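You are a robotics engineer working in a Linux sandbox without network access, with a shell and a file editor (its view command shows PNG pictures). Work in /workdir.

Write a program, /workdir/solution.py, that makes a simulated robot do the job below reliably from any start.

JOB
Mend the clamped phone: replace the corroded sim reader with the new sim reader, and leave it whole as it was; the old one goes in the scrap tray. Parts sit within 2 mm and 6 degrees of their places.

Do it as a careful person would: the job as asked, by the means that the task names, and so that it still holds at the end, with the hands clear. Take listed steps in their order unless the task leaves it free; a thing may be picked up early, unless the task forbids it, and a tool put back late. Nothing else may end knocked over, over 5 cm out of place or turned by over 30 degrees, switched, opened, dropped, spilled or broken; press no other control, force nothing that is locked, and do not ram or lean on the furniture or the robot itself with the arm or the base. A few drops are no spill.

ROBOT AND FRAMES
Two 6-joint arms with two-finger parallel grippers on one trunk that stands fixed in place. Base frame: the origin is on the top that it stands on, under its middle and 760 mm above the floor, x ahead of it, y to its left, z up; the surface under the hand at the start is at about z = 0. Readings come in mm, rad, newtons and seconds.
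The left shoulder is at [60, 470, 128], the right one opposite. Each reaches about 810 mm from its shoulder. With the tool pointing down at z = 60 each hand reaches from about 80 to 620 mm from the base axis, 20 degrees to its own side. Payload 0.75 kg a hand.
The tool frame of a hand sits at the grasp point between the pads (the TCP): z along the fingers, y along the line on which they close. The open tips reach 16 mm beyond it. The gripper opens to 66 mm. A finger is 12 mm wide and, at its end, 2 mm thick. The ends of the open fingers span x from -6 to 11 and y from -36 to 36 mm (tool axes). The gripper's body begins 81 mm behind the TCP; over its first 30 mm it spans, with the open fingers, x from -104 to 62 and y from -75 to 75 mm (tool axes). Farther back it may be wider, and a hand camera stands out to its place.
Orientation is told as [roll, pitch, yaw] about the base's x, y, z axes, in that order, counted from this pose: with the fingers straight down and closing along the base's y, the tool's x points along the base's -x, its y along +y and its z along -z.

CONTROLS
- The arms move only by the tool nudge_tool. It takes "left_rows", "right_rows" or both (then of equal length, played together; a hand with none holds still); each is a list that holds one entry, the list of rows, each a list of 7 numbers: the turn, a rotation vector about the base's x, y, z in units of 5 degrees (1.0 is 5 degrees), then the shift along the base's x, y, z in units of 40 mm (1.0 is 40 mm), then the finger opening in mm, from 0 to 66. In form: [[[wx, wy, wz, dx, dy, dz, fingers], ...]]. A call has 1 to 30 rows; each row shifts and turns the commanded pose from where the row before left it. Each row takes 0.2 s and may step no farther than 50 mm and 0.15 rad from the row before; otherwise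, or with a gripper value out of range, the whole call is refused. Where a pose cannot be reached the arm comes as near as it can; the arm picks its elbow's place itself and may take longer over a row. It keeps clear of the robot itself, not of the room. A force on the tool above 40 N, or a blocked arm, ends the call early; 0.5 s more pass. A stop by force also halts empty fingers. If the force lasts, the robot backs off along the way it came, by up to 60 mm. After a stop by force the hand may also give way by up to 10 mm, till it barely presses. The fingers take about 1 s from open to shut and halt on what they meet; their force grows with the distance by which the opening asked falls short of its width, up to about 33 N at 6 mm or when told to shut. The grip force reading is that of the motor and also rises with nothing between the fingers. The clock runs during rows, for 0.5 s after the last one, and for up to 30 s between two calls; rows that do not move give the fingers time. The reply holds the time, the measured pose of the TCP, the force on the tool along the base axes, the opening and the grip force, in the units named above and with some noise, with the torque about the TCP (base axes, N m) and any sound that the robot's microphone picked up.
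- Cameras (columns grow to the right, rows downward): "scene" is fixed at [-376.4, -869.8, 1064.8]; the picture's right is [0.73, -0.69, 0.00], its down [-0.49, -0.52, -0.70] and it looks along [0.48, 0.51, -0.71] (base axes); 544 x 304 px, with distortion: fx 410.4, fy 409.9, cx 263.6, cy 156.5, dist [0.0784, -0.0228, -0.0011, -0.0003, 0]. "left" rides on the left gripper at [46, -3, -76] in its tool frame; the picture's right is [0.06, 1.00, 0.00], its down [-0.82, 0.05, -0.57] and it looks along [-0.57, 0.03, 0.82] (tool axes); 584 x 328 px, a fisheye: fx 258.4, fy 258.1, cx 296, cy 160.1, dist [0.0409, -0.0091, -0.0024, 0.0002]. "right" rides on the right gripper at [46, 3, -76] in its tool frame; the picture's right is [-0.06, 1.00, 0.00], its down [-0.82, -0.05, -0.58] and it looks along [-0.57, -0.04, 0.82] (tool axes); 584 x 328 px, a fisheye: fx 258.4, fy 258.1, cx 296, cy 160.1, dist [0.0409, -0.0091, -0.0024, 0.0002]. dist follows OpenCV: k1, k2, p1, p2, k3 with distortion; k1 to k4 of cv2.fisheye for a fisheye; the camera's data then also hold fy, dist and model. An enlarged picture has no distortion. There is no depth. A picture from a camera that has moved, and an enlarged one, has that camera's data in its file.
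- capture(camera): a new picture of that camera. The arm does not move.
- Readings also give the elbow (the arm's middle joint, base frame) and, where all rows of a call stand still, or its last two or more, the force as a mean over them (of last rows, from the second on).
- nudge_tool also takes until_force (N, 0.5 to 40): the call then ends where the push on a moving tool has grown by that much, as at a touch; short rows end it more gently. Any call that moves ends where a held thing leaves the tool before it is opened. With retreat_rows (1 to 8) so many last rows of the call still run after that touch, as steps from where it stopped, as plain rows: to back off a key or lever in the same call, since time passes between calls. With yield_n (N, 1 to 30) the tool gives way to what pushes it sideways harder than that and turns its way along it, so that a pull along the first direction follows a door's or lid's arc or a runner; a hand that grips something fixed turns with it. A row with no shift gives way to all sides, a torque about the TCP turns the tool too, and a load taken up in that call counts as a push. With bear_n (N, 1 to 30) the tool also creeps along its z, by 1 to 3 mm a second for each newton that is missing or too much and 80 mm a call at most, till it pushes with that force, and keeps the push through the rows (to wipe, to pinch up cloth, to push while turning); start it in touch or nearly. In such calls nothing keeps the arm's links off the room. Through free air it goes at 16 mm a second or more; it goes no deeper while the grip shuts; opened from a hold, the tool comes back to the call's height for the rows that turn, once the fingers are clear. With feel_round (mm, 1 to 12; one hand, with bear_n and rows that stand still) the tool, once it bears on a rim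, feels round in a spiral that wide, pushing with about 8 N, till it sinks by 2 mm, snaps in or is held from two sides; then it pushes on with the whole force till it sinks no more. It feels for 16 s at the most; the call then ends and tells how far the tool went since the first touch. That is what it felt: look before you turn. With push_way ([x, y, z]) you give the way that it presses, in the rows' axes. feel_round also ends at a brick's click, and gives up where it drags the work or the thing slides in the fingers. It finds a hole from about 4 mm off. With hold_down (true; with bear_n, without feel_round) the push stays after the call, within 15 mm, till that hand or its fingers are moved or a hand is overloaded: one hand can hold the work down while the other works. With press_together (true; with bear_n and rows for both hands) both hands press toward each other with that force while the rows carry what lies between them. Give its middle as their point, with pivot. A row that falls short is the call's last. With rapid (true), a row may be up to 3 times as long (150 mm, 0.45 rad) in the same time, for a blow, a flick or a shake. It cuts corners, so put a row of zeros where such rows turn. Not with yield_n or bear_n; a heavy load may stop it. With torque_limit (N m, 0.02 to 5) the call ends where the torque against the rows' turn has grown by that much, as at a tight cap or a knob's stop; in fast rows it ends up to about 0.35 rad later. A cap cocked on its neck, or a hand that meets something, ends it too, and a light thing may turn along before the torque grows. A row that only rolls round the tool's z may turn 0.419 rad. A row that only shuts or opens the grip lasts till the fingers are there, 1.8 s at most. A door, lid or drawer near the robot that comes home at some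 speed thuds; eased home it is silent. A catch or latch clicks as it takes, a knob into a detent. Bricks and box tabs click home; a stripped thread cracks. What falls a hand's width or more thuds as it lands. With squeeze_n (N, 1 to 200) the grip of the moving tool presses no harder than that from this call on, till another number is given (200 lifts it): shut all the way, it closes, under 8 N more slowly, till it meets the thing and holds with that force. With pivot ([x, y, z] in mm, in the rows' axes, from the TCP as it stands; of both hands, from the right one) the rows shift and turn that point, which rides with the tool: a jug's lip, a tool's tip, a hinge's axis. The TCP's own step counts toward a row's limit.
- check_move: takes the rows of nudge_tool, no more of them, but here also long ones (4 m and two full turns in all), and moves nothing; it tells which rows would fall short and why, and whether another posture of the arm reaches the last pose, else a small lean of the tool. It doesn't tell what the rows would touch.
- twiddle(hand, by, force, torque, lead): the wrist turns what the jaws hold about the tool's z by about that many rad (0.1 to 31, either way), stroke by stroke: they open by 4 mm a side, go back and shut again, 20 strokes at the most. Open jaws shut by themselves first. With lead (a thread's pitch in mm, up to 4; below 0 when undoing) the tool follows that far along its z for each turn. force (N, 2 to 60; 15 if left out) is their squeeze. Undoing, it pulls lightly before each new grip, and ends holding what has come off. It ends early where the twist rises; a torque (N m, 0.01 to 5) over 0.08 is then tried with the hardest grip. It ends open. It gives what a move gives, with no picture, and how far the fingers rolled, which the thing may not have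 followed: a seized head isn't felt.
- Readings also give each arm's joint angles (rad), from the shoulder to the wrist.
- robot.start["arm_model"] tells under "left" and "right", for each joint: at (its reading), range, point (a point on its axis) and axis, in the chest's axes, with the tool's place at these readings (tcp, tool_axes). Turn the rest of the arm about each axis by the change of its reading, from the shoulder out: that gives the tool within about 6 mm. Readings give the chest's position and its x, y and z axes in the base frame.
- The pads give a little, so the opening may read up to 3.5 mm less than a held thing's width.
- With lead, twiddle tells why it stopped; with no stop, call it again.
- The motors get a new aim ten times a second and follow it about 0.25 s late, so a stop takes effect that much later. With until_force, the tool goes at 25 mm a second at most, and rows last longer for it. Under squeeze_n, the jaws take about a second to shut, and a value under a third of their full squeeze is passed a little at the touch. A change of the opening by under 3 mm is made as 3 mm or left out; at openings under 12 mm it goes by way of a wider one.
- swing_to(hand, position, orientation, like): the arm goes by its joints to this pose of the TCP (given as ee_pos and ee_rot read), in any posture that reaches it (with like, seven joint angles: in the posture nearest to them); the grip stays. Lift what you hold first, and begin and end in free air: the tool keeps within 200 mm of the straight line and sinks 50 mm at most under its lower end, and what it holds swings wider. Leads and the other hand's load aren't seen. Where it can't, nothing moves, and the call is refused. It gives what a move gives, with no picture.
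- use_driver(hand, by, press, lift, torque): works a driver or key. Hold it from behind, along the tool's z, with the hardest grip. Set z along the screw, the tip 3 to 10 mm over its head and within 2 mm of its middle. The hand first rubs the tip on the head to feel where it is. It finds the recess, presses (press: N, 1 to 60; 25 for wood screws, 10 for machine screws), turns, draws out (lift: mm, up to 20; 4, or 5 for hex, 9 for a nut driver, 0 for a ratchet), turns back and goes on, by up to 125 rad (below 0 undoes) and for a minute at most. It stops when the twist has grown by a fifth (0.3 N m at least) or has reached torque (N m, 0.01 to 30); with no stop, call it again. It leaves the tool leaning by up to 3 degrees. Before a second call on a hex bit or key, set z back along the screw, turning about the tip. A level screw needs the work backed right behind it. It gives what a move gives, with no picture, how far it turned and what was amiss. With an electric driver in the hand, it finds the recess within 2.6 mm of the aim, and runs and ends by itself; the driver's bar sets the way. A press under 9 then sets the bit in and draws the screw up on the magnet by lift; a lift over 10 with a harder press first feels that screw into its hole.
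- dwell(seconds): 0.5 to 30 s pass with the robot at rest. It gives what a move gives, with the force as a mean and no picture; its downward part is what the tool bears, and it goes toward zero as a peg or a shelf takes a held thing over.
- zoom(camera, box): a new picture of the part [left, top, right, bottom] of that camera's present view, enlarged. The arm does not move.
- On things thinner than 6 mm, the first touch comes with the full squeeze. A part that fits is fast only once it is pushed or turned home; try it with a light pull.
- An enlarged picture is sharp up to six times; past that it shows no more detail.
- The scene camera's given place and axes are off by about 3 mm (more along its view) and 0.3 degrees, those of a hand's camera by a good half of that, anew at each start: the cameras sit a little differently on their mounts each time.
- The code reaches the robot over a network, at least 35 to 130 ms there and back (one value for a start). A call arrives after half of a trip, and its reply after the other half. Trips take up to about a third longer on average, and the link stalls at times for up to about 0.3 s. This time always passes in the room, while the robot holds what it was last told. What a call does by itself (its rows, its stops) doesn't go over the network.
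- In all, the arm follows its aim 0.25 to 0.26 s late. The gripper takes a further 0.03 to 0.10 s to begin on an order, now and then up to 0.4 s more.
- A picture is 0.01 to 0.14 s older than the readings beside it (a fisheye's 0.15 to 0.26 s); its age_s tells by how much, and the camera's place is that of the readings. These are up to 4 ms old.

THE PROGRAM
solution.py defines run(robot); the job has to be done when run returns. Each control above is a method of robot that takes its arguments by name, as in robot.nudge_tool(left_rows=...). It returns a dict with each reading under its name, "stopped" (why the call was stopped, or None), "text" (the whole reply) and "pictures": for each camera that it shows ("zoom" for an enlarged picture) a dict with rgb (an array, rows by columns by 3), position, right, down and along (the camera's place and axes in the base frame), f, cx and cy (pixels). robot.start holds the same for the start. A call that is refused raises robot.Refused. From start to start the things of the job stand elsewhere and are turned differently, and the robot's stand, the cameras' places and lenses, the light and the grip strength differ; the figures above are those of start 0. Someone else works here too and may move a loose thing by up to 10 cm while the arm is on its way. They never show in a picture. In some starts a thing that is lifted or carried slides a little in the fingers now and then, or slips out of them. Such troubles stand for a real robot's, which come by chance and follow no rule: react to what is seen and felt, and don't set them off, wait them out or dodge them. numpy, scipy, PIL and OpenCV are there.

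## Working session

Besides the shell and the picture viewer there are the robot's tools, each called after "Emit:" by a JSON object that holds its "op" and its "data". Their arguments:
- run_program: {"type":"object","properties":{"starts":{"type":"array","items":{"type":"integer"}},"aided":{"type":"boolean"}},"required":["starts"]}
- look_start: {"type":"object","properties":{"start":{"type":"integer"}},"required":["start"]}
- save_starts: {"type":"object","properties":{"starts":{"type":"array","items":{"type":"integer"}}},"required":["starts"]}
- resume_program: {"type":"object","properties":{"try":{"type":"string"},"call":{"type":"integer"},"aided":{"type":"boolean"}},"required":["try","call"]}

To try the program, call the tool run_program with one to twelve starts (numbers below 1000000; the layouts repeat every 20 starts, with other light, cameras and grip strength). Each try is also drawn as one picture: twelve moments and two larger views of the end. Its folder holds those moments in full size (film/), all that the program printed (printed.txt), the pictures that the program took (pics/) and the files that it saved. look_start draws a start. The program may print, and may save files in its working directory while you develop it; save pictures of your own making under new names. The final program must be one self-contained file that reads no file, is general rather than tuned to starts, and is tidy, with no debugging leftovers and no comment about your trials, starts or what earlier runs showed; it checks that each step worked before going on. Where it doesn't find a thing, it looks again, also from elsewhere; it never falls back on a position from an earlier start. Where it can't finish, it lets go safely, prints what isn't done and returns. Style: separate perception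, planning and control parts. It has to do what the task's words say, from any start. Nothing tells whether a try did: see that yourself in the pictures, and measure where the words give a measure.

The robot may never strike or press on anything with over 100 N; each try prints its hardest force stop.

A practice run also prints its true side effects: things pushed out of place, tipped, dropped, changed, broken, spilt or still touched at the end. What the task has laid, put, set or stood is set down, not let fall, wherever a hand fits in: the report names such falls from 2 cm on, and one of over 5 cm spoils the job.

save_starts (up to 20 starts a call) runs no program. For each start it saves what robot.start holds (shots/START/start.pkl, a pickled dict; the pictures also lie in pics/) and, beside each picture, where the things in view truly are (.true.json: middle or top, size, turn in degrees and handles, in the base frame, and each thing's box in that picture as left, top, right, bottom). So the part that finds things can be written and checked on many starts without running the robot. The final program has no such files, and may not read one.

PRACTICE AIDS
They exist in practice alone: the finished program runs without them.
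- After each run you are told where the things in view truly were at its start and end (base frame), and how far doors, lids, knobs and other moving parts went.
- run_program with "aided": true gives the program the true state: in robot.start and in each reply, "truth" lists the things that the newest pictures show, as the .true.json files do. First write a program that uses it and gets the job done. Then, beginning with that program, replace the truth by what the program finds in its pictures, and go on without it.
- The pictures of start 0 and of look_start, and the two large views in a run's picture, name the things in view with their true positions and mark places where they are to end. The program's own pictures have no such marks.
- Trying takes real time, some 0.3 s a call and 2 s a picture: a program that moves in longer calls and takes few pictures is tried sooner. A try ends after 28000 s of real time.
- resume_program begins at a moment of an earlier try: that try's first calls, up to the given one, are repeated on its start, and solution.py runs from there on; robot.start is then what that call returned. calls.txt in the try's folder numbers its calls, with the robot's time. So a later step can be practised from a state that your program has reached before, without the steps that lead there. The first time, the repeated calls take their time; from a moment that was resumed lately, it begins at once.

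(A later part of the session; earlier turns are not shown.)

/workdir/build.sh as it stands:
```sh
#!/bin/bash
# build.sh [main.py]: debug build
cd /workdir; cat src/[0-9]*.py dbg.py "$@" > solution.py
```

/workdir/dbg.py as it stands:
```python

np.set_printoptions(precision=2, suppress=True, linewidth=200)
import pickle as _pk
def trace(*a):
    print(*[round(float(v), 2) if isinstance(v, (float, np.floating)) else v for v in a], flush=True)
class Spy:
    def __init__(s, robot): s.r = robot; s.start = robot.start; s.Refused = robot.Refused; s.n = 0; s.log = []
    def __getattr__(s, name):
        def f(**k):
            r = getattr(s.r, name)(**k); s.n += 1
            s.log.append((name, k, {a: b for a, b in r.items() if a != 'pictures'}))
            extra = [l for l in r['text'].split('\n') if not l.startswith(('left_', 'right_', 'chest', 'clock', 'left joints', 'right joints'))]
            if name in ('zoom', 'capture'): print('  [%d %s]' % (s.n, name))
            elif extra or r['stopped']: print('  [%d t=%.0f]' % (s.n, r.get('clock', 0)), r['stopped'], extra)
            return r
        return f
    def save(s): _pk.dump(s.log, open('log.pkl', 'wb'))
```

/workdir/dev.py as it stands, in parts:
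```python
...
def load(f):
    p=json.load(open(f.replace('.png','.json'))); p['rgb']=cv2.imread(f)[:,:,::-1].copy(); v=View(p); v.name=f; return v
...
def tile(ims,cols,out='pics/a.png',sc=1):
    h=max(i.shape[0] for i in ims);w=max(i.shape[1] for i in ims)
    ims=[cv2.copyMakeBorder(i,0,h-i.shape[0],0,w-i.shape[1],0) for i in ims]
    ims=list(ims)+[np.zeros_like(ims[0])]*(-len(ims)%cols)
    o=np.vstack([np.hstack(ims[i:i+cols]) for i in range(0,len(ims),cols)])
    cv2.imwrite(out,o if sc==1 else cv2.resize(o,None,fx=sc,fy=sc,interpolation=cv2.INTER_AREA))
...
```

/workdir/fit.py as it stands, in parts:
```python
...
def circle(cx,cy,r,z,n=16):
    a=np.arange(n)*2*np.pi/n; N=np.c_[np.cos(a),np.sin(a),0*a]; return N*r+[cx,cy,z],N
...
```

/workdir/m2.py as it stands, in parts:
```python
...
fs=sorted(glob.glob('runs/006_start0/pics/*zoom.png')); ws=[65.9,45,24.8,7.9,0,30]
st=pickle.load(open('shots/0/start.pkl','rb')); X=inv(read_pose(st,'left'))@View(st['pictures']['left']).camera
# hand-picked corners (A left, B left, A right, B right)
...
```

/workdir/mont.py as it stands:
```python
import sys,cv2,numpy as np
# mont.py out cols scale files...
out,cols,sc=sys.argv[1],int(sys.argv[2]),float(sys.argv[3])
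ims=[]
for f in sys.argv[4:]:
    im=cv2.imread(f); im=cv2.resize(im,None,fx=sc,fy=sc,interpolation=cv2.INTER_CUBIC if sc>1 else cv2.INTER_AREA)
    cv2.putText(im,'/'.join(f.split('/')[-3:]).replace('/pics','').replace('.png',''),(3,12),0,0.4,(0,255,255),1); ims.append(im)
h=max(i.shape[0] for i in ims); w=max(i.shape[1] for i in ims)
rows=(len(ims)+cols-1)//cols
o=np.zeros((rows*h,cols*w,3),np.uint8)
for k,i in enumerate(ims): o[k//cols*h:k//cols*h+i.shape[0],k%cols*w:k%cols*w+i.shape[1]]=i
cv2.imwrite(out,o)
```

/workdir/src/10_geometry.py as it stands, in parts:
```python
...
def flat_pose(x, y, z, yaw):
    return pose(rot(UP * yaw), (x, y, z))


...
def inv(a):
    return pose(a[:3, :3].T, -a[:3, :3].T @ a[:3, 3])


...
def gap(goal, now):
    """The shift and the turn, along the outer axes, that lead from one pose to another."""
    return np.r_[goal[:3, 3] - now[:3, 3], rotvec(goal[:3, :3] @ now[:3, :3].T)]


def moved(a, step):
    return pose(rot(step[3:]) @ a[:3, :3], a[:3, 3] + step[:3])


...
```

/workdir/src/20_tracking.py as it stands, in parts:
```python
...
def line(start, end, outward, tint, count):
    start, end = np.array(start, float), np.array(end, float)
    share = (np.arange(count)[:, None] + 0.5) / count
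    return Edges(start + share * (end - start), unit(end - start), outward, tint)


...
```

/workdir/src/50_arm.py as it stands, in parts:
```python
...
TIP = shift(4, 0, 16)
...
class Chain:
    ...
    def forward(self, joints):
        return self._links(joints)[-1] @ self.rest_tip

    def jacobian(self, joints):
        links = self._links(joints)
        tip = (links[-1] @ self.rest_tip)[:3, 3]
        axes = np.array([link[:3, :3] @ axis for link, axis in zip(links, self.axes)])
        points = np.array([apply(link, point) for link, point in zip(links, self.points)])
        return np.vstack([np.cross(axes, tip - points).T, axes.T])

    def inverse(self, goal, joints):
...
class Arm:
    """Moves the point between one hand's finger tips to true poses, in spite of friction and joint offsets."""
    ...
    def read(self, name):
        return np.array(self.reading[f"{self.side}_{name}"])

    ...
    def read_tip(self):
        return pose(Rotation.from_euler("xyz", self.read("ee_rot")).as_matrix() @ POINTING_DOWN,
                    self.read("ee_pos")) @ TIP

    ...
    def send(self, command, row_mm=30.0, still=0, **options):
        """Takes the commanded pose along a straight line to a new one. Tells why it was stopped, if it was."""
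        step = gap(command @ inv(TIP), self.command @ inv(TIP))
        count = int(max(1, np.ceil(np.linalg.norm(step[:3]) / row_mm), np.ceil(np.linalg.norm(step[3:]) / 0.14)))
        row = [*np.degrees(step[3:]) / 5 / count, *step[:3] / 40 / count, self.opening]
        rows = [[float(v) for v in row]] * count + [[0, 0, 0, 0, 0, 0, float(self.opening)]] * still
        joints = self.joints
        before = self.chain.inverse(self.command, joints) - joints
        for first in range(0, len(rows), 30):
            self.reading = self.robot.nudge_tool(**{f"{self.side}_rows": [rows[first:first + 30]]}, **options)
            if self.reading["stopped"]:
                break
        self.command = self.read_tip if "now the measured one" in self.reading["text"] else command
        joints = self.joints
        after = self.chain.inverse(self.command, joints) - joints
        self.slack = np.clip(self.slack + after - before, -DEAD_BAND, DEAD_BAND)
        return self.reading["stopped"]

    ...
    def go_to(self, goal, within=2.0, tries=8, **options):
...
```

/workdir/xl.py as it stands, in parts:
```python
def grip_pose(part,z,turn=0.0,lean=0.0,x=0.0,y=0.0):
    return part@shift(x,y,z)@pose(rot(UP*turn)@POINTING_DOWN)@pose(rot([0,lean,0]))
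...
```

```bash
cd /workdir && grep -v "TRUTH [nkb]" runs/012_start0/printed.txt | cut -c1-170 | head -75; cd runs/012_start0/pics; ls *zoom.png | tr '\n' ' '; python3 ../../../mont.py ../../../pics/a.png 4 .8 $(ls *zoom.png | sed -n '3p;5p;7p;10p;11p;12p;13p;15p;17p;19p;21p;25p')
```

```text
dict_keys(['stopped', 'text', 'clock', 'left_ee_pos', 'left_ee_rot', 'left_contact_force', 'left_mean force', 'left_moment', 'left_gripper_width', 'left_finger_force', 'l
  [1 capture]
  [2 zoom]
fingers right [-3.11  0.46  1.99  0.    0.   -0.  ] 0.97
   go right [ 1.16  0.8  -4.67] [-0.62 -1.72 -0.54] [ 3.5 16.  -4.  -1.5  1.5 -2. ]
   go right [ 0.01 -0.75 -2.53] [-0.38 -0.13  0.09] [ 3.5  16.   -4.   -1.5  -0.03  2.  ]
  [5 zoom]
   TRUTH clamped keypad phone [293.0, 8.0, 19.0] [156.0, 74.0, 33.0] -90.0 0 [3.0, 36.0]
   TRUTH corroded sim reader [293.0, 1.0, 28.0] [20.0, 16.0, 5.0] -90.0 0 [25.0, 30.0]
  [6 zoom]
   go right [ 0.37 -2.67 -2.22] [ 0.42 -1.52 -0.47] [  3.5 -16.    4.   -1.5  -1.5  -2. ]
  [8 zoom]
   TRUTH clamped keypad phone [293.0, 8.0, 19.0] [156.0, 74.0, 33.0] -90.0 0 [3.0, 36.0]
   TRUTH corroded sim reader [293.0, 1.0, 28.0] [20.0, 16.0, 5.0] -90.0 0 [25.0, 30.0]
  [9 zoom]
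   go right [-2.94  6.19  8.08] [ 2.57 -0.16  2.19] [-3.5 16.  -4.   1.5  1.5 -2. ]
   go right [ 0.4  -0.08 -0.52] [ 0.74 -0.06 -0.04] [  3.16 -16.     4.     1.5   -1.5   -2.  ]
  [12 zoom]
   TRUTH clamped keypad phone [293.0, 8.0, 19.0] [156.0, 74.0, 33.0] -90.0 0 [3.0, 36.0]
   TRUTH corroded sim reader [293.0, 1.0, 28.0] [20.0, 16.0, 5.0] -90.0 0 [25.0, 30.0]
  [13 zoom]
   go right [ 1.03 -1.28 -2.6 ] [-1.8   3.43 -0.29] [  3.5 -16.    4.    1.5  -1.5   2. ]
   go right [0.19 3.3  3.38] [ 0.69  0.01 -0.02] [-3.5 16.  -4.   1.5  1.5 -2. ]
   go right [-0.58 -0.52 -1.42] [-0.11  0.01  0.08] [ 2.47  0.08  0.73  0.35 -1.5  -0.89]
  [17 zoom]
   TRUTH clamped keypad phone [293.0, 8.0, 19.0] [156.0, 74.0, 33.0] -90.0 0 [3.0, 36.0]
   TRUTH corroded sim reader [293.0, 1.0, 28.0] [20.0, 16.0, 5.0] -90.0 0 [25.0, 30.0]
  [18 zoom]
   go right [-1.05 -1.54 -2.73] [-0.28  0.14  0.09] [ 2.88 15.76  4.   -0.69 -1.5  -2.  ]
   go right [0.02 0.02 0.37] [ 0.02 -0.07  0.1 ] [ 2.1  -0.58  3.9  -0.79 -1.47 -2.  ]
  [21 zoom]
   go right [-0.06 -0.1  -0.54] [-0.51  0.27 -0.07] [ 1.48  0.04  4.   -1.5  -1.5  -0.4 ]
  [23 zoom]
grip 18.7 33.1 [291.97   4.06  25.83] [2.7 4.9 0.1]
  [25 zoom]
pull [291.96   2.39  26.21] [ 2.4  3.1 -2.6] 18.7 [1.0, -1.1, -1.5]
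pull [292.07   0.61  26.69] [-0.8 -1.7 -3.8] 18.7 [0.7, -1.6, -0.8]
  [28 t=126] None ['heard: pop']
pull [292.24   1.01  30.59] [-0.3 -2.9 -4.4] 14.8 [1.1, -1.0, 0.6]
pull [292.27   1.19  34.18] [-0.6 -2.1 -5.6] 14.8 [1.3, -1.0, -0.1]
pull [292.35   2.    37.4 ] [-0.5 -0.7 -5.3] 14.8 [1.0, -1.4, -1.1]
pull [292.18   1.66  40.39] [ 0.3  1.1 -5.4] 14.8 [1.2, -1.6, 0.1]
  [32 zoom]
   TRUTH clamped keypad phone [293.0, 8.0, 19.0] [156.0, 74.0, 33.0] -90.0 0 [3.0, 36.0]
   TRUTH corroded sim reader [293.0, 2.0, 41.0] [20.0, 16.0, 5.0] -90.0 1 [38.0, 43.0]
   go right [-2.07 -3.78 -5.79] [-0.37  0.17  0.08] [ -3.5  -16.     4.     0.51  -1.5   -2.  ]
   go right [1.11 1.44 2.07] [ 0.52 -0.28 -0.05] [ 0.02  0.73  4.   -0.39  1.5  -2.  ]
  [35 zoom]
   TRUTH clamped keypad phone [293.0, 8.0, 19.0] [156.0, 74.0, 33.0] -90.0 0 [3.0, 36.0]
   TRUTH corroded sim reader [294.0, -27.0, 58.0] [20.0, 16.0, 5.0] -90.0 1 [55.0, 60.0]
  [36 zoom]
   go right [ 1.44 -0.04  2.69] [-0.22 -1.92  0.1 ] [-3.5 16.  -4.   1.5  1.5 -2. ]
  [38 zoom]
   TRUTH clamped keypad phone [293.0, 8.0, 19.0] [156.0, 74.0, 33.0] -90.0 0 [3.0, 36.0]
   TRUTH corroded sim reader [313.0, -17.0, 53.0] [20.0, 16.0, 5.0] -45.0 2 [50.0, 55.0]
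  [39 zoom]
   go right [2.21 0.01 0.48] [ 1.16 -1.68 -0.03] [ 3.5 16.  -4.  -1.5  1.5 -2. ]
   go right [-0.28 -1.68 -2.51] [ 0.28 -0.34 -0.37] [  1.99 -15.85   4.    -1.5   -1.5    2.  ]
  [42 zoom]
   TRUTH clamped keypad phone [293.0, 8.0, 19.0] [156.0, 74.0, 33.0] -90.0 0 [3.0, 36.0]
   TRUTH corroded sim reader [322.0, 4.0, 58.0] [20.0, 16.0, 5.0] 0.0 0 [55.0, 60.0]
  [43 zoom]
   go right [ 6.64 -2.72 -4.73] [-1.12 -0.95 -3.34] [  3.5 -16.    4.   -1.5  -1.5   2. ]
   go right [-0.17  1.98  3.28] [ 0.48  0.12 -0.03] [-3.5 16.  -4.  -1.5  1.5  2. ]
  [46 zoom]
   TRUTH clamped keypad phone [293.0, 8.0, 19.0] [156.0, 74.0, 33.0] -90.0 0 [3.0, 36.0]
   TRUTH corroded sim reader [311.0, 0.0, 50.0] [20.0, 16.0, 5.0] 0.0 29 [44.0, 57.0]
  [47 zoom]
   go right [-4.57  4.79  4.92] [4.44 0.44 2.9 ] [-3.5 16.  -4.   1.5  1.5 -2. ]
   go right [ 0.8   1.12 -1.95] [-0.32 -0.21  0.04] [ -1.43 -16.     4.     1.5   -1.5   -2.  ]
  [50 zoom]
   TRUTH clamped keypad phone [293.0, 8.0, 19.0] [156.0, 74.0, 33.0] -90.0 0 [3.0, 36.0]
   TRUTH corroded sim reader [311.0, 21.0, 57.0] [20.0, 16.0, 5.0] 47.0 0 [55.0, 60.0]
  [51 zoom]
   go right [-0.28  3.06  5.77] [1.78 0.85 0.15] [ 3.5   1.68  4.   -1.5  -1.5  -2.  ]
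113_zoom.png 117_zoom.png 118_zoom.png 120_zoom.png 121_zoom.png 125_zoom.png 126_zoom.png 131_zoom.png 132_zoom.png 135_zoom.png 137_zoom.png 140_zoom.png 148_zoom.png 151_zoom.png 152_zoom.png 154_zoom.png 155_zoom.png 159_zoom.png 160_zoom.png 163_zoom.png 164_zoom.png 168_zoom.png 169_zoom.png 173_zoom.png 174_zoom.png 
```

View /workdir/pics/a.png

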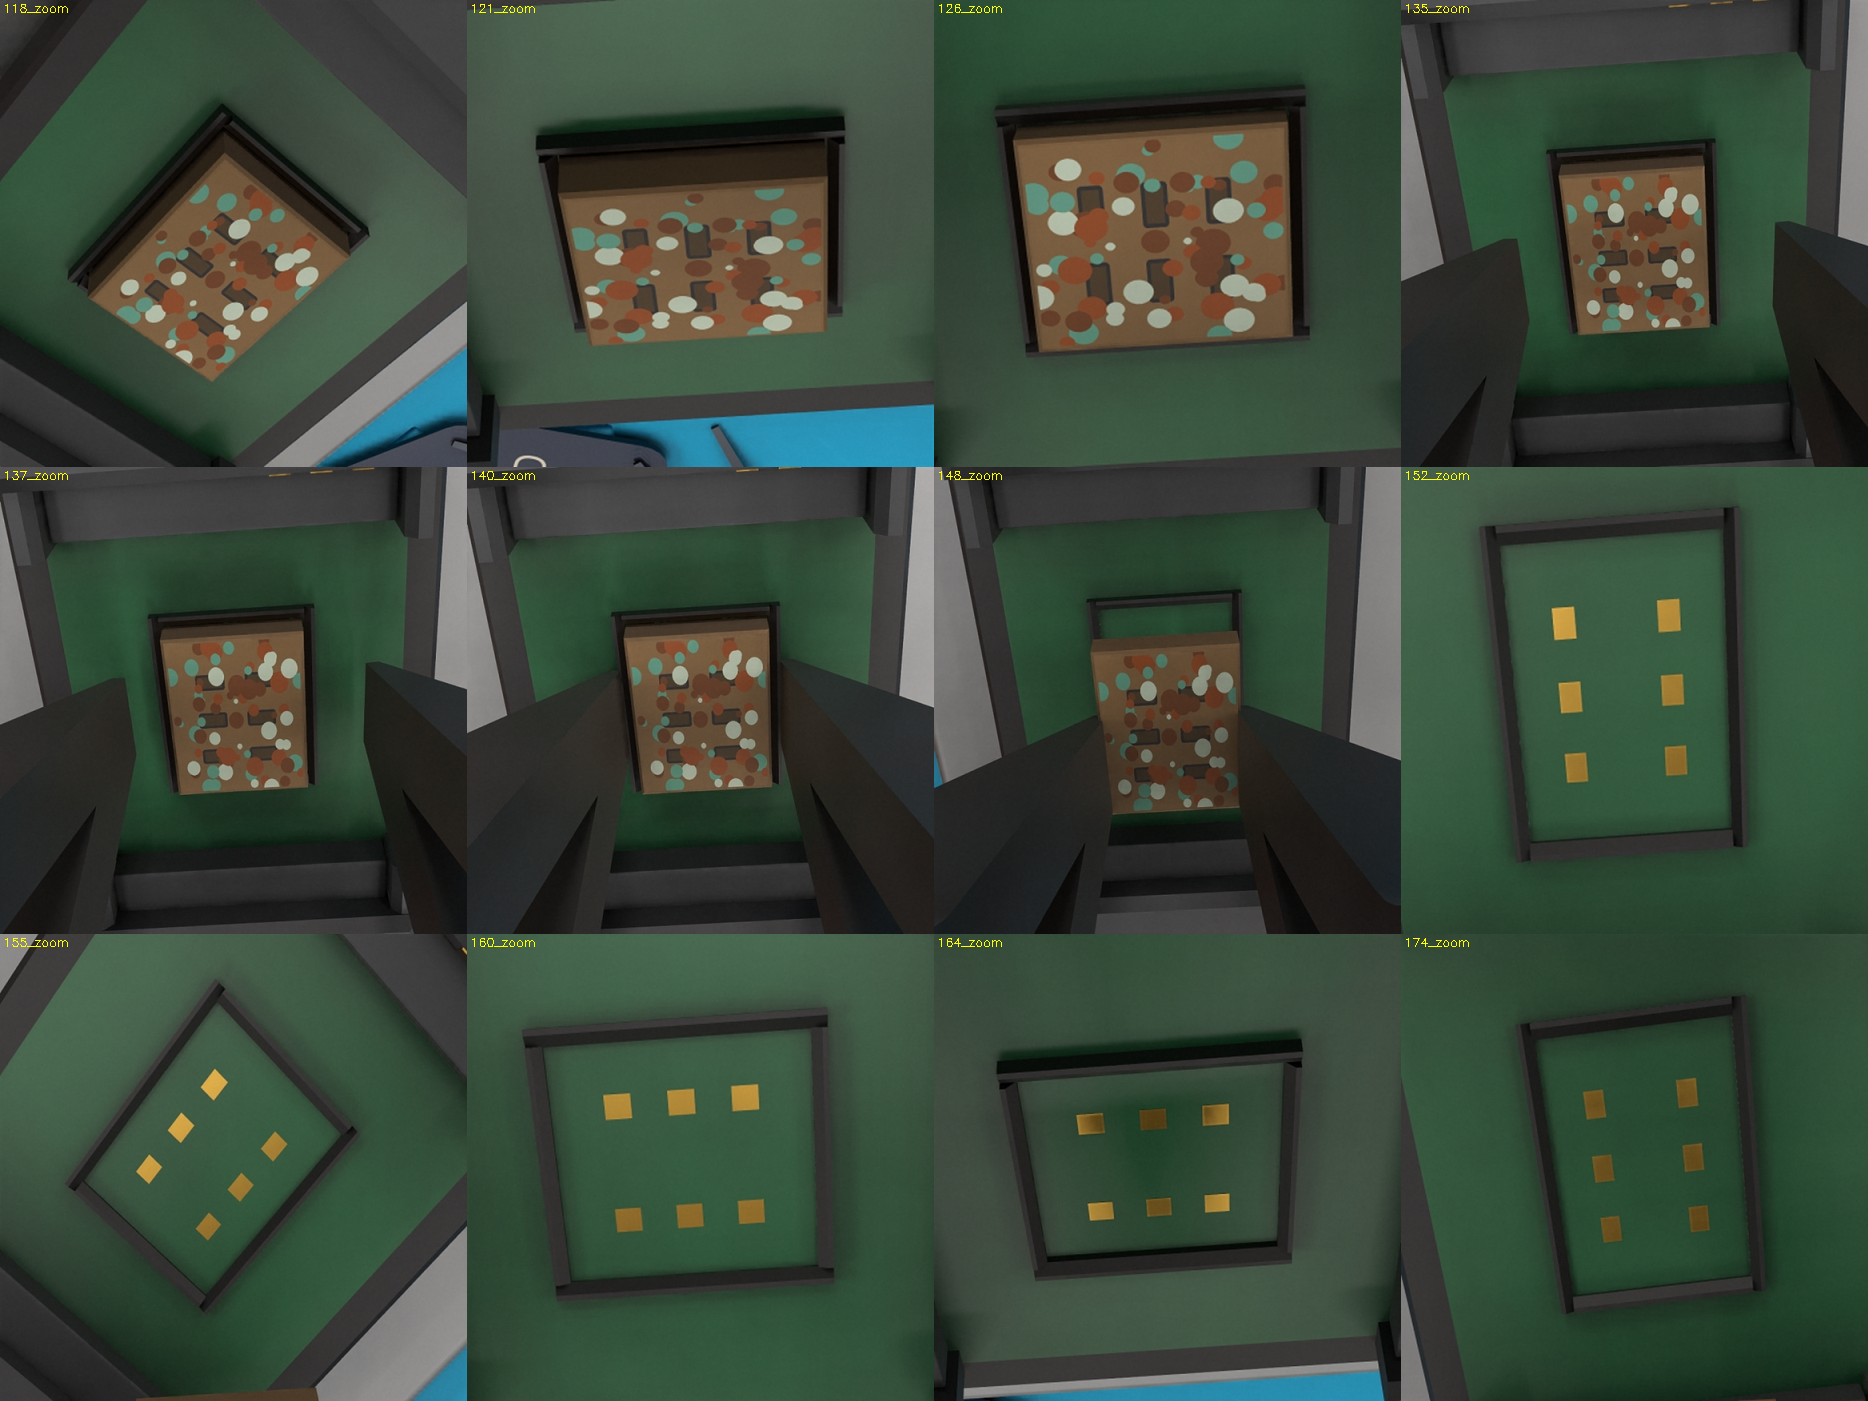

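```bash
cd /workdir
cat > an8.py <<'E'
from dev import *
import sys
st=pickle.load(open('shots/0/start.pkl','rb'))
class Rb: start=st
rows=[]
for run in ('008_start0','011_start0'):
    A=Arm(Rb,'right'); cmd=A.command@inv(TIP); prev=cmd
    for i,(n,k,r) in enumerate(pickle.load(open(f'runs/{run}/log.pkl','rb')),1):
        if n!='nudge_tool' or 'right_rows' not in k: continue
        if r['stopped'] or 'out of reach' in r['text']: break
        prev=cmd
        for w in k['right_rows'][0]: cmd=moved(cmd,np.r_[np.array(w[3:6])*40,np.radians(np.array(w[:3])*5)])
        A.reading=r; q=A.joints; e=A.chain.inverse(cmd@TIP,q)-q
        J=A.chain.jacobian(q); F=A.read('contact_force'); M=A.read('moment')+np.cross((A.read('ee_pos')-A.read_tip[:3,3])/1000,F)
        tau=-(J[:3].T@F/1000+J[3:].T@M)
        rows.append((run,i,q,e,tau,gap(cmd,prev),len(k['right_rows'][0]),J))
E=np.array([r[3] for r in rows])*1e3; T=np.array([r[4] for r in rows])
import matplotlib; matplotlib.use('Agg'); import matplotlib.pyplot as P
f,ax=P.subplots(2,3,figsize=(15,8))
for j,a in enumerate(ax.flat): a.plot(T[:,j],E[:,j],'.'); a.set_title('joint %d  tau vs cmd-q'%j); a.grid()
P.tight_layout(); P.savefig('pics/a.png'); pickle.dump(rows,open('/tmp/rows.pkl','wb'))
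E
python3 an8.py
```

```text
Traceback (most recent call last):
  File "/workdir/an8.py", line 18, in <module>
    import matplotlib; matplotlib.use('Agg'); import matplotlib.pyplot as P
    ^^^^^^^^^^^^^^^^^
ModuleNotFoundError: No module named 'matplotlib'
```

View /workdir/pics/a.png

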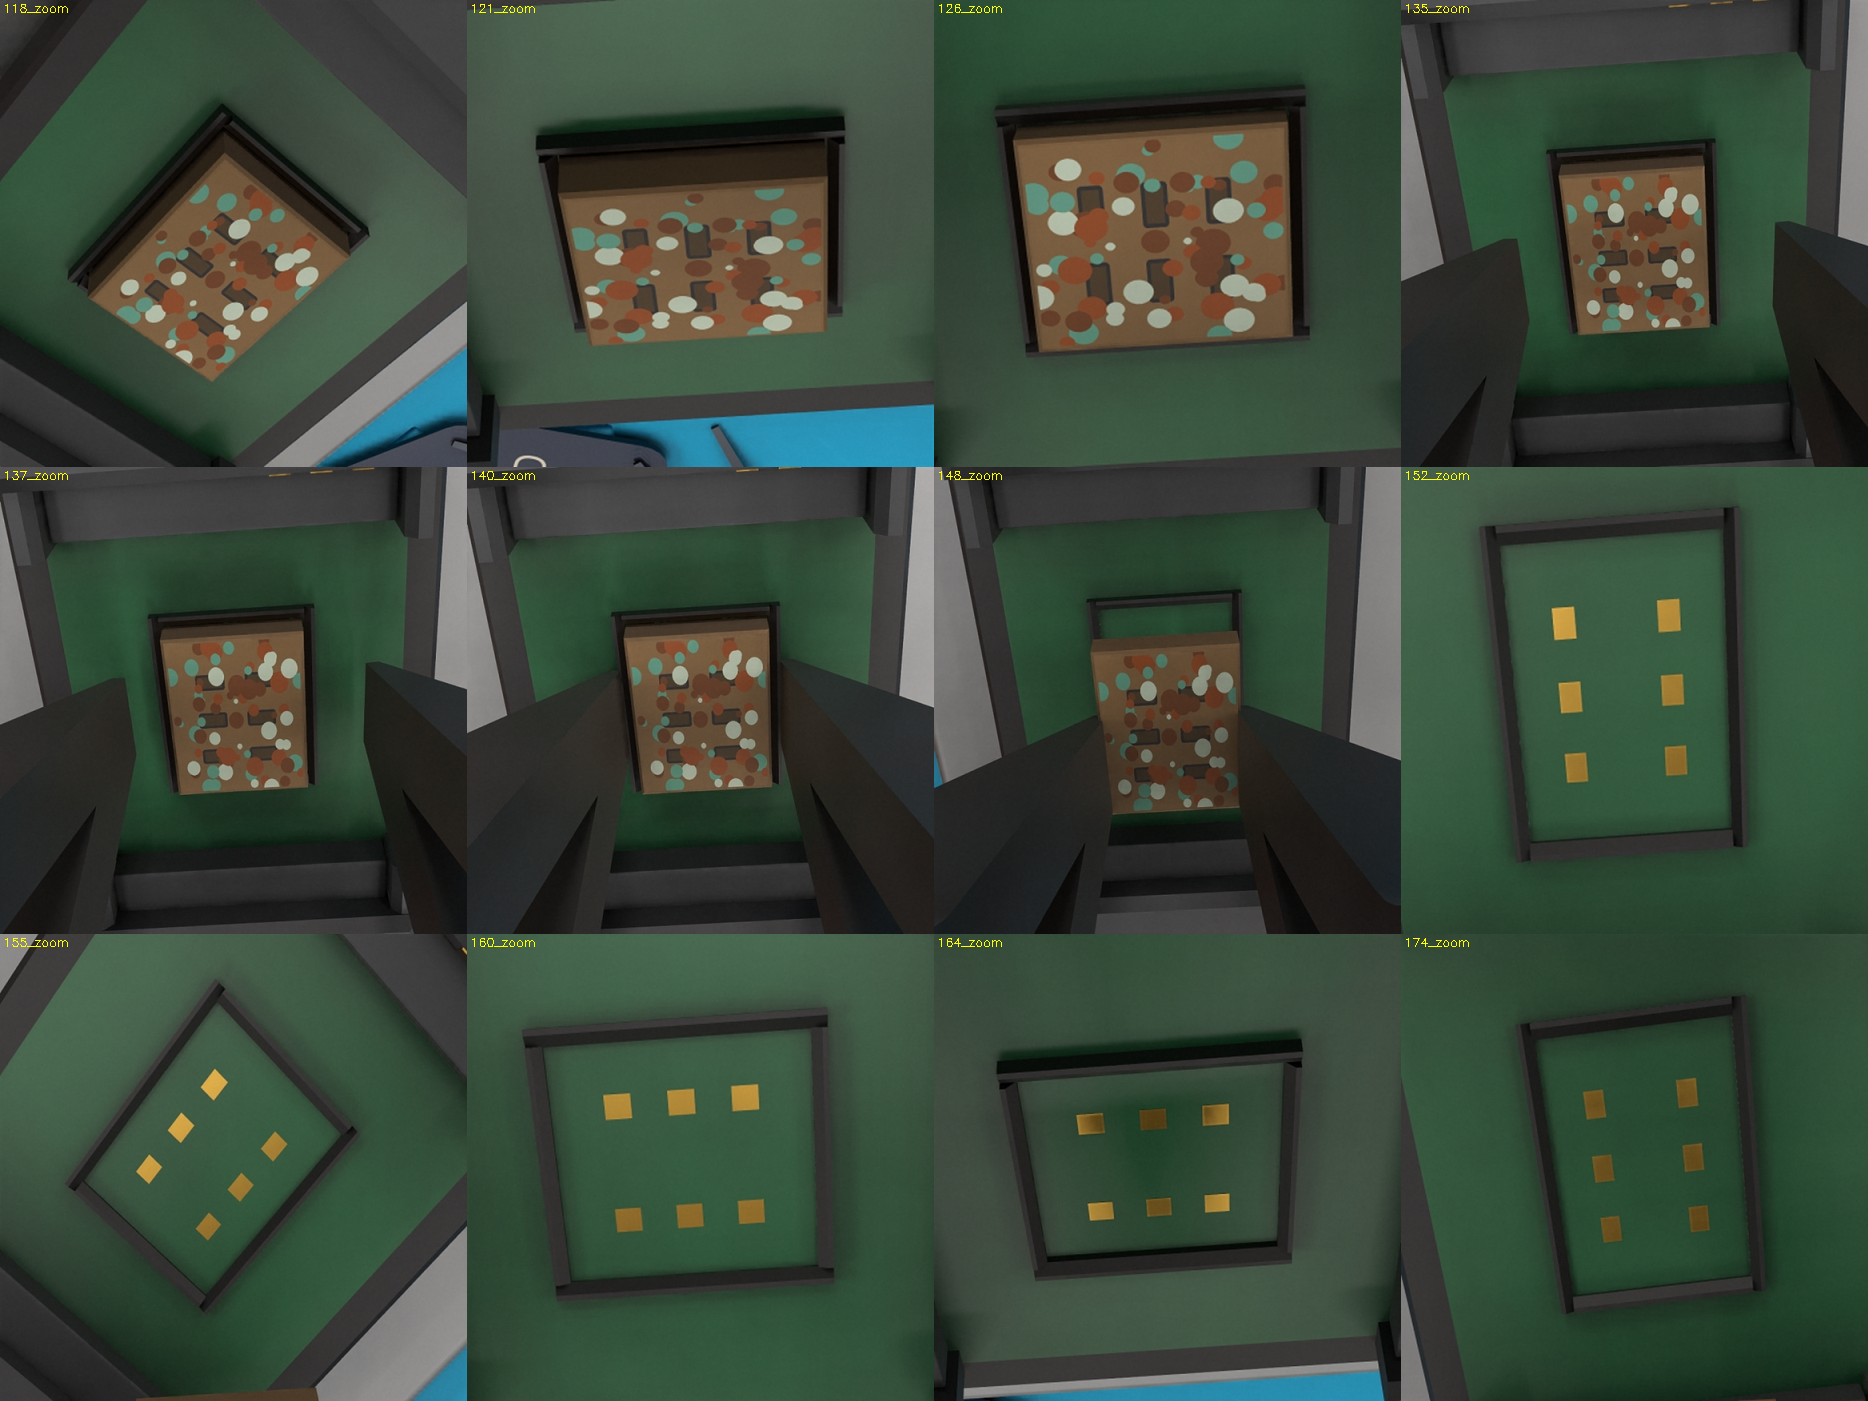

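```bash
cd /workdir && cat >> dev.py <<'E'
def scatter(x,y,title='',w=420,h=320,c=None,lines=False):
    im=np.full((h,w,3),255,np.uint8); x=np.asarray(x,float); y=np.asarray(y,float)
    x0,x1,y0,y1=x.min(),x.max()+1e-9,y.min(),y.max()+1e-9
    U=lambda a,b:(int(30+(a-x0)/(x1-x0)*(w-40)),int(h-20-(b-y0)/(y1-y0)*(h-40)))
    cv2.line(im,U(x0,0),U(x1,0),(200,200,200)); cv2.line(im,U(0,y0),U(0,y1),(200,200,200))
    for i,(a,b) in enumerate(zip(x,y)):
        cv2.circle(im,U(a,b),2,(200,0,0) if c is None or not c[i] else (0,0,220),-1)
        if lines and i: cv2.line(im,U(x[i-1],y[i-1]),U(a,b),(150,150,150))
    cv2.putText(im,'%s x[%.2f,%.2f] y[%.2f,%.2f]'%(title,x0,x1,y0,y1),(2,12),0,.4,(0,0,0)); return im
E
python3 - <<'E'
s=open('/workdir/an8.py').read()
s=s[:s.index('import matplotlib')]+"tile([scatter(T[:,j],E[:,j],'j%d tau vs e'%j) for j in range(6)],3)\npickle.dump(rows,open('/tmp/rows.pkl','wb'))\n"
open('/workdir/an8.py','w').write(s)
E
python3 an8.py && echo ok
```

```text
ok
```

View /workdir/pics/a.png

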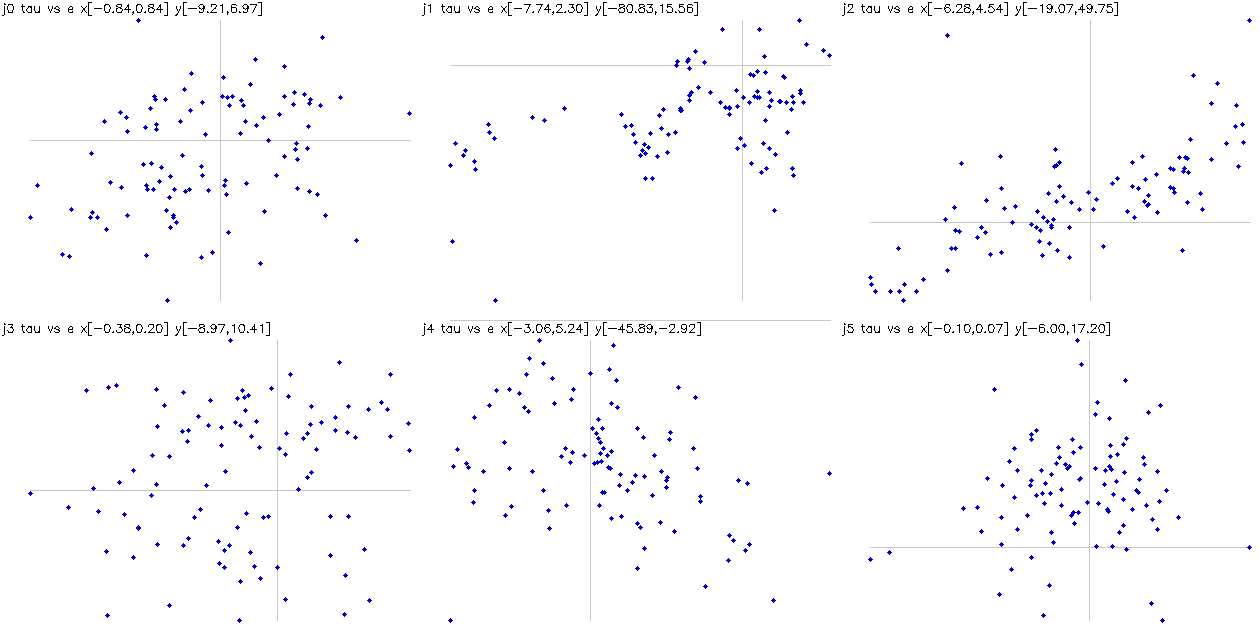

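```bash
cd /workdir && cat > exp.py <<'E'
def run(robot):
    robot=Spy(robot); R=Arm(robot,'right'); L=Arm(robot,'left'); PH=flat_pose(293,10,0,-np.pi/2)
    L.go_to(grip_pose(PH,170,x=-230),within=30)
    R.go_to(grip_pose(PH,90),within=20,still=2); R.go_to(grip_pose(PH,70),within=20,still=2)
    def go(cmd,wig=0,still=0):
        st=gap(cmd@inv(TIP),R.command@inv(TIP)); z=cmd[:3,2]*np.radians(wig)
        row=lambda s:[float(v) for v in (*np.degrees(s[3:])/5,*s[:3]/40,66)]
        if wig:
            mid=moved(cmd@inv(TIP),np.r_[0,0,0,z]); rows=[row(gap(mid,R.command@inv(TIP))),row(gap(cmd@inv(TIP),mid))]
        else: rows=[row(st)]
        R.reading=robot.nudge_tool(right_rows=[rows+[row(np.zeros(6))]*still]); R.command=cmd
    for wig in (0,3):
      for j,d,n in ((0,.7,14),(0,-.7,16),(2,1,14),(2,-1,18),(4,1.5,10),(4,-1.5,12),(3,1.5,10),(3,-1.5,12)):
        out=[]; q0=R.joints
        for i in range(n):
            q=R.chain.inverse(R.command,R.joints); q[j]+=d*1e-3; go(R.chain.forward(q),wig); out.append((R.joints-q0)*1e3)
        out=np.array(out); print('wig',wig,'joint',j,'step',d,np.diff(np.r_[0,out[:,j]]).round(1),'others',np.abs(np.delete(out,j,1)).max(0).round(1))
    robot.save()
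E
./build.sh xl.py exp.py
```

```text
(no output)
```

Emit:
{"op": "run_program", "data": {"starts": [0], "aided": true}}

```text
start 0: the program ran to its end; ended at 196 s after 215 calls; force stops 0; side effects: none; picture: runs/013_start0/film.png
truly, at the start (base frame, mm): clamped keypad phone middle [293.0, 10.0, 19.0], turned -90.0 degrees; new sim reader middle [295.0, 170.0, 18.0], turned -90.0 degrees; battery cover middle [293.0, 10.0, 32.0], turned -90.0 degrees; scrap tray top [278.0, -187.0, 17.0], turned -97.0 degrees; scrap tray middle [278.0, -187.0, 21.0], turned -97.0 degrees; opening card middle [380.0, -34.0, 4.0], turned -20.0 degrees; glue remover middle [454.0, -174.0, 28.0], turned 9.0 degrees; toothbrush middle [446.0, -91.0, 12.0], turned -4.0 degrees; precision screwdriver middle [440.0, -108.0, 12.0], turned -3.0 degrees; right mouse button middle [380.0, -263.0, 37.0], slid to -0.0 (shut 0.0, open 1.0); scroll wheel middle [379.0, -276.0, 41.0], turned to 0.0 degrees (shut 0.0, open 360.0); computer mouse middle [355.0, -277.0, 32.0], turned 4.0 degrees; left mouse button middle [382.0, -289.0, 37.0], slid to -0.0 (shut 0.0, open 1.0); slim screwdriver middle [486.0, -129.0, 4.0], turned 0.0 degrees; spare part pad middle [295.0, 170.0, 10.0], turned -90.0 degrees; tweezer leg middle [413.0, 24.0, 7.0], turned to -0.0 degrees (shut 0.0, open 5.0)
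truly, at the end (base frame, mm): clamped keypad phone middle [293.0, 10.0, 19.0], turned -90.0 degrees; new sim reader middle [295.0, 170.0, 18.0], turned -90.0 degrees; battery cover middle [293.0, 10.0, 32.0], turned -90.0 degrees; scrap tray top [278.0, -187.0, 17.0], turned -97.0 degrees; opening card middle [380.0, -34.0, 4.0], turned -20.0 degrees; tweezer leg middle [413.0, 24.0, 7.0], turned to -0.0 degrees (shut 0.0, open 5.0); tweezers middle [409.0, 18.0, 7.0], turned -159.0 degrees; silicone work mat middle [400.0, 100.0, 4.0], turned -90.0 degrees; magnet pin middle [422.0, 97.0, 16.0], turned -86.0 degrees; spare part pad middle [295.0, 170.0, 10.0], turned -90.0 degrees; magnet pin middle [459.0, 71.0, 16.0], turned -86.0 degrees; toothbrush middle [446.0, -91.0, 12.0], turned -4.0 degrees; hot air hose middle [352.0, 360.0, 27.0]; phone mainboard middle [461.0, 98.0, 16.0], turned -86.0 degrees; opened phone middle [485.0, -39.0, 11.0], turned -89.0 degrees; precision screwdriver middle [440.0, -108.0, 12.0], turned -3.0 degrees
truly, parts that move: right mouse button slides from 0 (shut) to 1 (open) mm: -0 at the start, -0 to -0 on the way, -0 at the end; scroll wheel turns from 0 (shut) to 360 (open) degrees: 0 at the start, 0 to 0 on the way, 0 at the end; left mouse button slides from 0 (shut) to 1 (open) mm: -0 at the start, -0 to -0 on the way, -0 at the end; tweezer leg turns from 0 (shut) to 5 (open) degrees: -0 at the start, -0 to -0 on the way, -0 at the end
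   go left [ 0.47 -3.29 -2.77] [ 0.4  -0.11 -0.5 ] [ -3.5 -16.    4.   -1.5  -1.5  -2. ]
   go right [1.54 4.07 6.87] [ 0.97 -0.52  0.02] [ 3.5  16.   -4.    1.24 -1.5   2.  ]
   go right [-1.47 -1.88 -2.62] [-0.29  0.23  0.13] [ 3.15 13.91  4.    1.12 -1.5  -0.87]
wig 0 joint 0 step 0.7 [0.  0.2 1.4 1.7 0.  2.9 0.  0.1 1.2 0.  0.3 0.8 0.3 1.8] others [8.7 5.2 2.3 8.9 3.5]
wig 0 joint 0 step -0.7 [ 0.   0.  -0.1 -0.1 -0.2 -0.1  0.  -1.2  0.   0.  -0.7 -0.1  0.   0.  -0.1 -0.9] others [2.3 1.7 1.7 1.  4.7]
wig 0 joint 2 step 1 [ 0.1  2.2  0.1  4.8  5.1  1.6 -0.   4.6  0.6 -0.2  0.1  0.2  0.1  0. ] others [ 4.1  0.8  0.9 15.6  1.3]
wig 0 joint 2 step -1 [ 0.   0.2  1.2  0.1  0.  -1.3 -0.1 -0.  -0.3 -2.1 -0.  -1.  -3.5 -0.  -0.  -0.1 -8.1 -0.5] others [0.9 0.6 1.5 9.6 2.8]
wig 0 joint 4 step 1.5 [ 0.  -0.   1.   0.   0.  -4.2  2.1  4.4  0.   3.9] others [0.5 0.7 6.7 0.7 0.4]
wig 0 joint 4 step -1.5 [ 0.1  1.4  0.9 -0.7  0.5  0.6  0.1 -8.  -1.3 -0.3 -0.   0.1] others [0.5 0.3 3.1 0.9 1.1]
wig 0 joint 3 step 1.5 [-0.6  0.  -0.1  6.2 -1.2  0.   0.   0.   9.8  0. ] others [0.3 1.2 6.9 4.6 3.4]
wig 0 joint 3 step -1.5 [ 0.   0.6 -0.5 -6.8  0.5 -1.2  0.   0.6 -7.2  0.6 -0.  -0. ] others [ 0.4  0.5 10.4 10.7  2.1]
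wig 3 joint 0 step 0.7 [ 0.1 -0.3  0.   0.1  0.1  0.1  0.4  0.1  0.4  3.7  0.2  0.1  0.9  0.5] others [0.7 4.9 6.5 6.7 8.7]
wig 3 joint 0 step -0.7 [-0.1 -0.1  0.2 -0.2 -0.4  0.2 -0.3 -0.3 -0.2  0.  -1.4  0.  -0.2 -0.4 -3.1 -0.2] others [ 0.6  5.2  4.5  5.6 10. ]
wig 3 joint 2 step 1 [ 0.4 -0.2 -0.1  2.3  0.1  0.2  0.8  0.5  1.4 -2.1 -0.1  6.6  0.7  1.5] others [2.9 1.5 2.  5.5 2.9]
wig 3 joint 2 step -1 [ 0.2 -2.5  0.5 -0.3  0.2 -0.4  2.8  0.  -0.2 -0.1 -0.5 -0.  -4.9 -3.3 -0.2 -1.  -0.3 -2.5] others [0.5 1.2 2.4 6.1 5.2]
wig 3 joint 4 step 1.5 [ 1.   0.  -4.4  3.7  2.2 -1.8  2.6  1.7  4.2  3.1] others [0.3 1.2 2.1 3.3 4.2]
wig 3 joint 4 step -1.5 [-2.8 -0.  -2.  -1.9 -2.2  0.   0.  -0.1 -3.1 -5.  -0.6 -4.9] others [0.4 0.7 1.8 1.3 4.5]
wig 3 joint 3 step 1.5 [-0.7 -0.1  6.   0.5  0.7  1.3  0.9  0.8 -0.1  1.2] others [0.4 0.3 7.7 8.  3.7]
wig 3 joint 3 step -1.5 [ 0.9  1.3  1.3 -5.4  1.2 -0.2  0.7 -7.8  1.1 -1.1 -3.2 -0.2] others [0.6 0.5 8.1 4.5 5.9]
```

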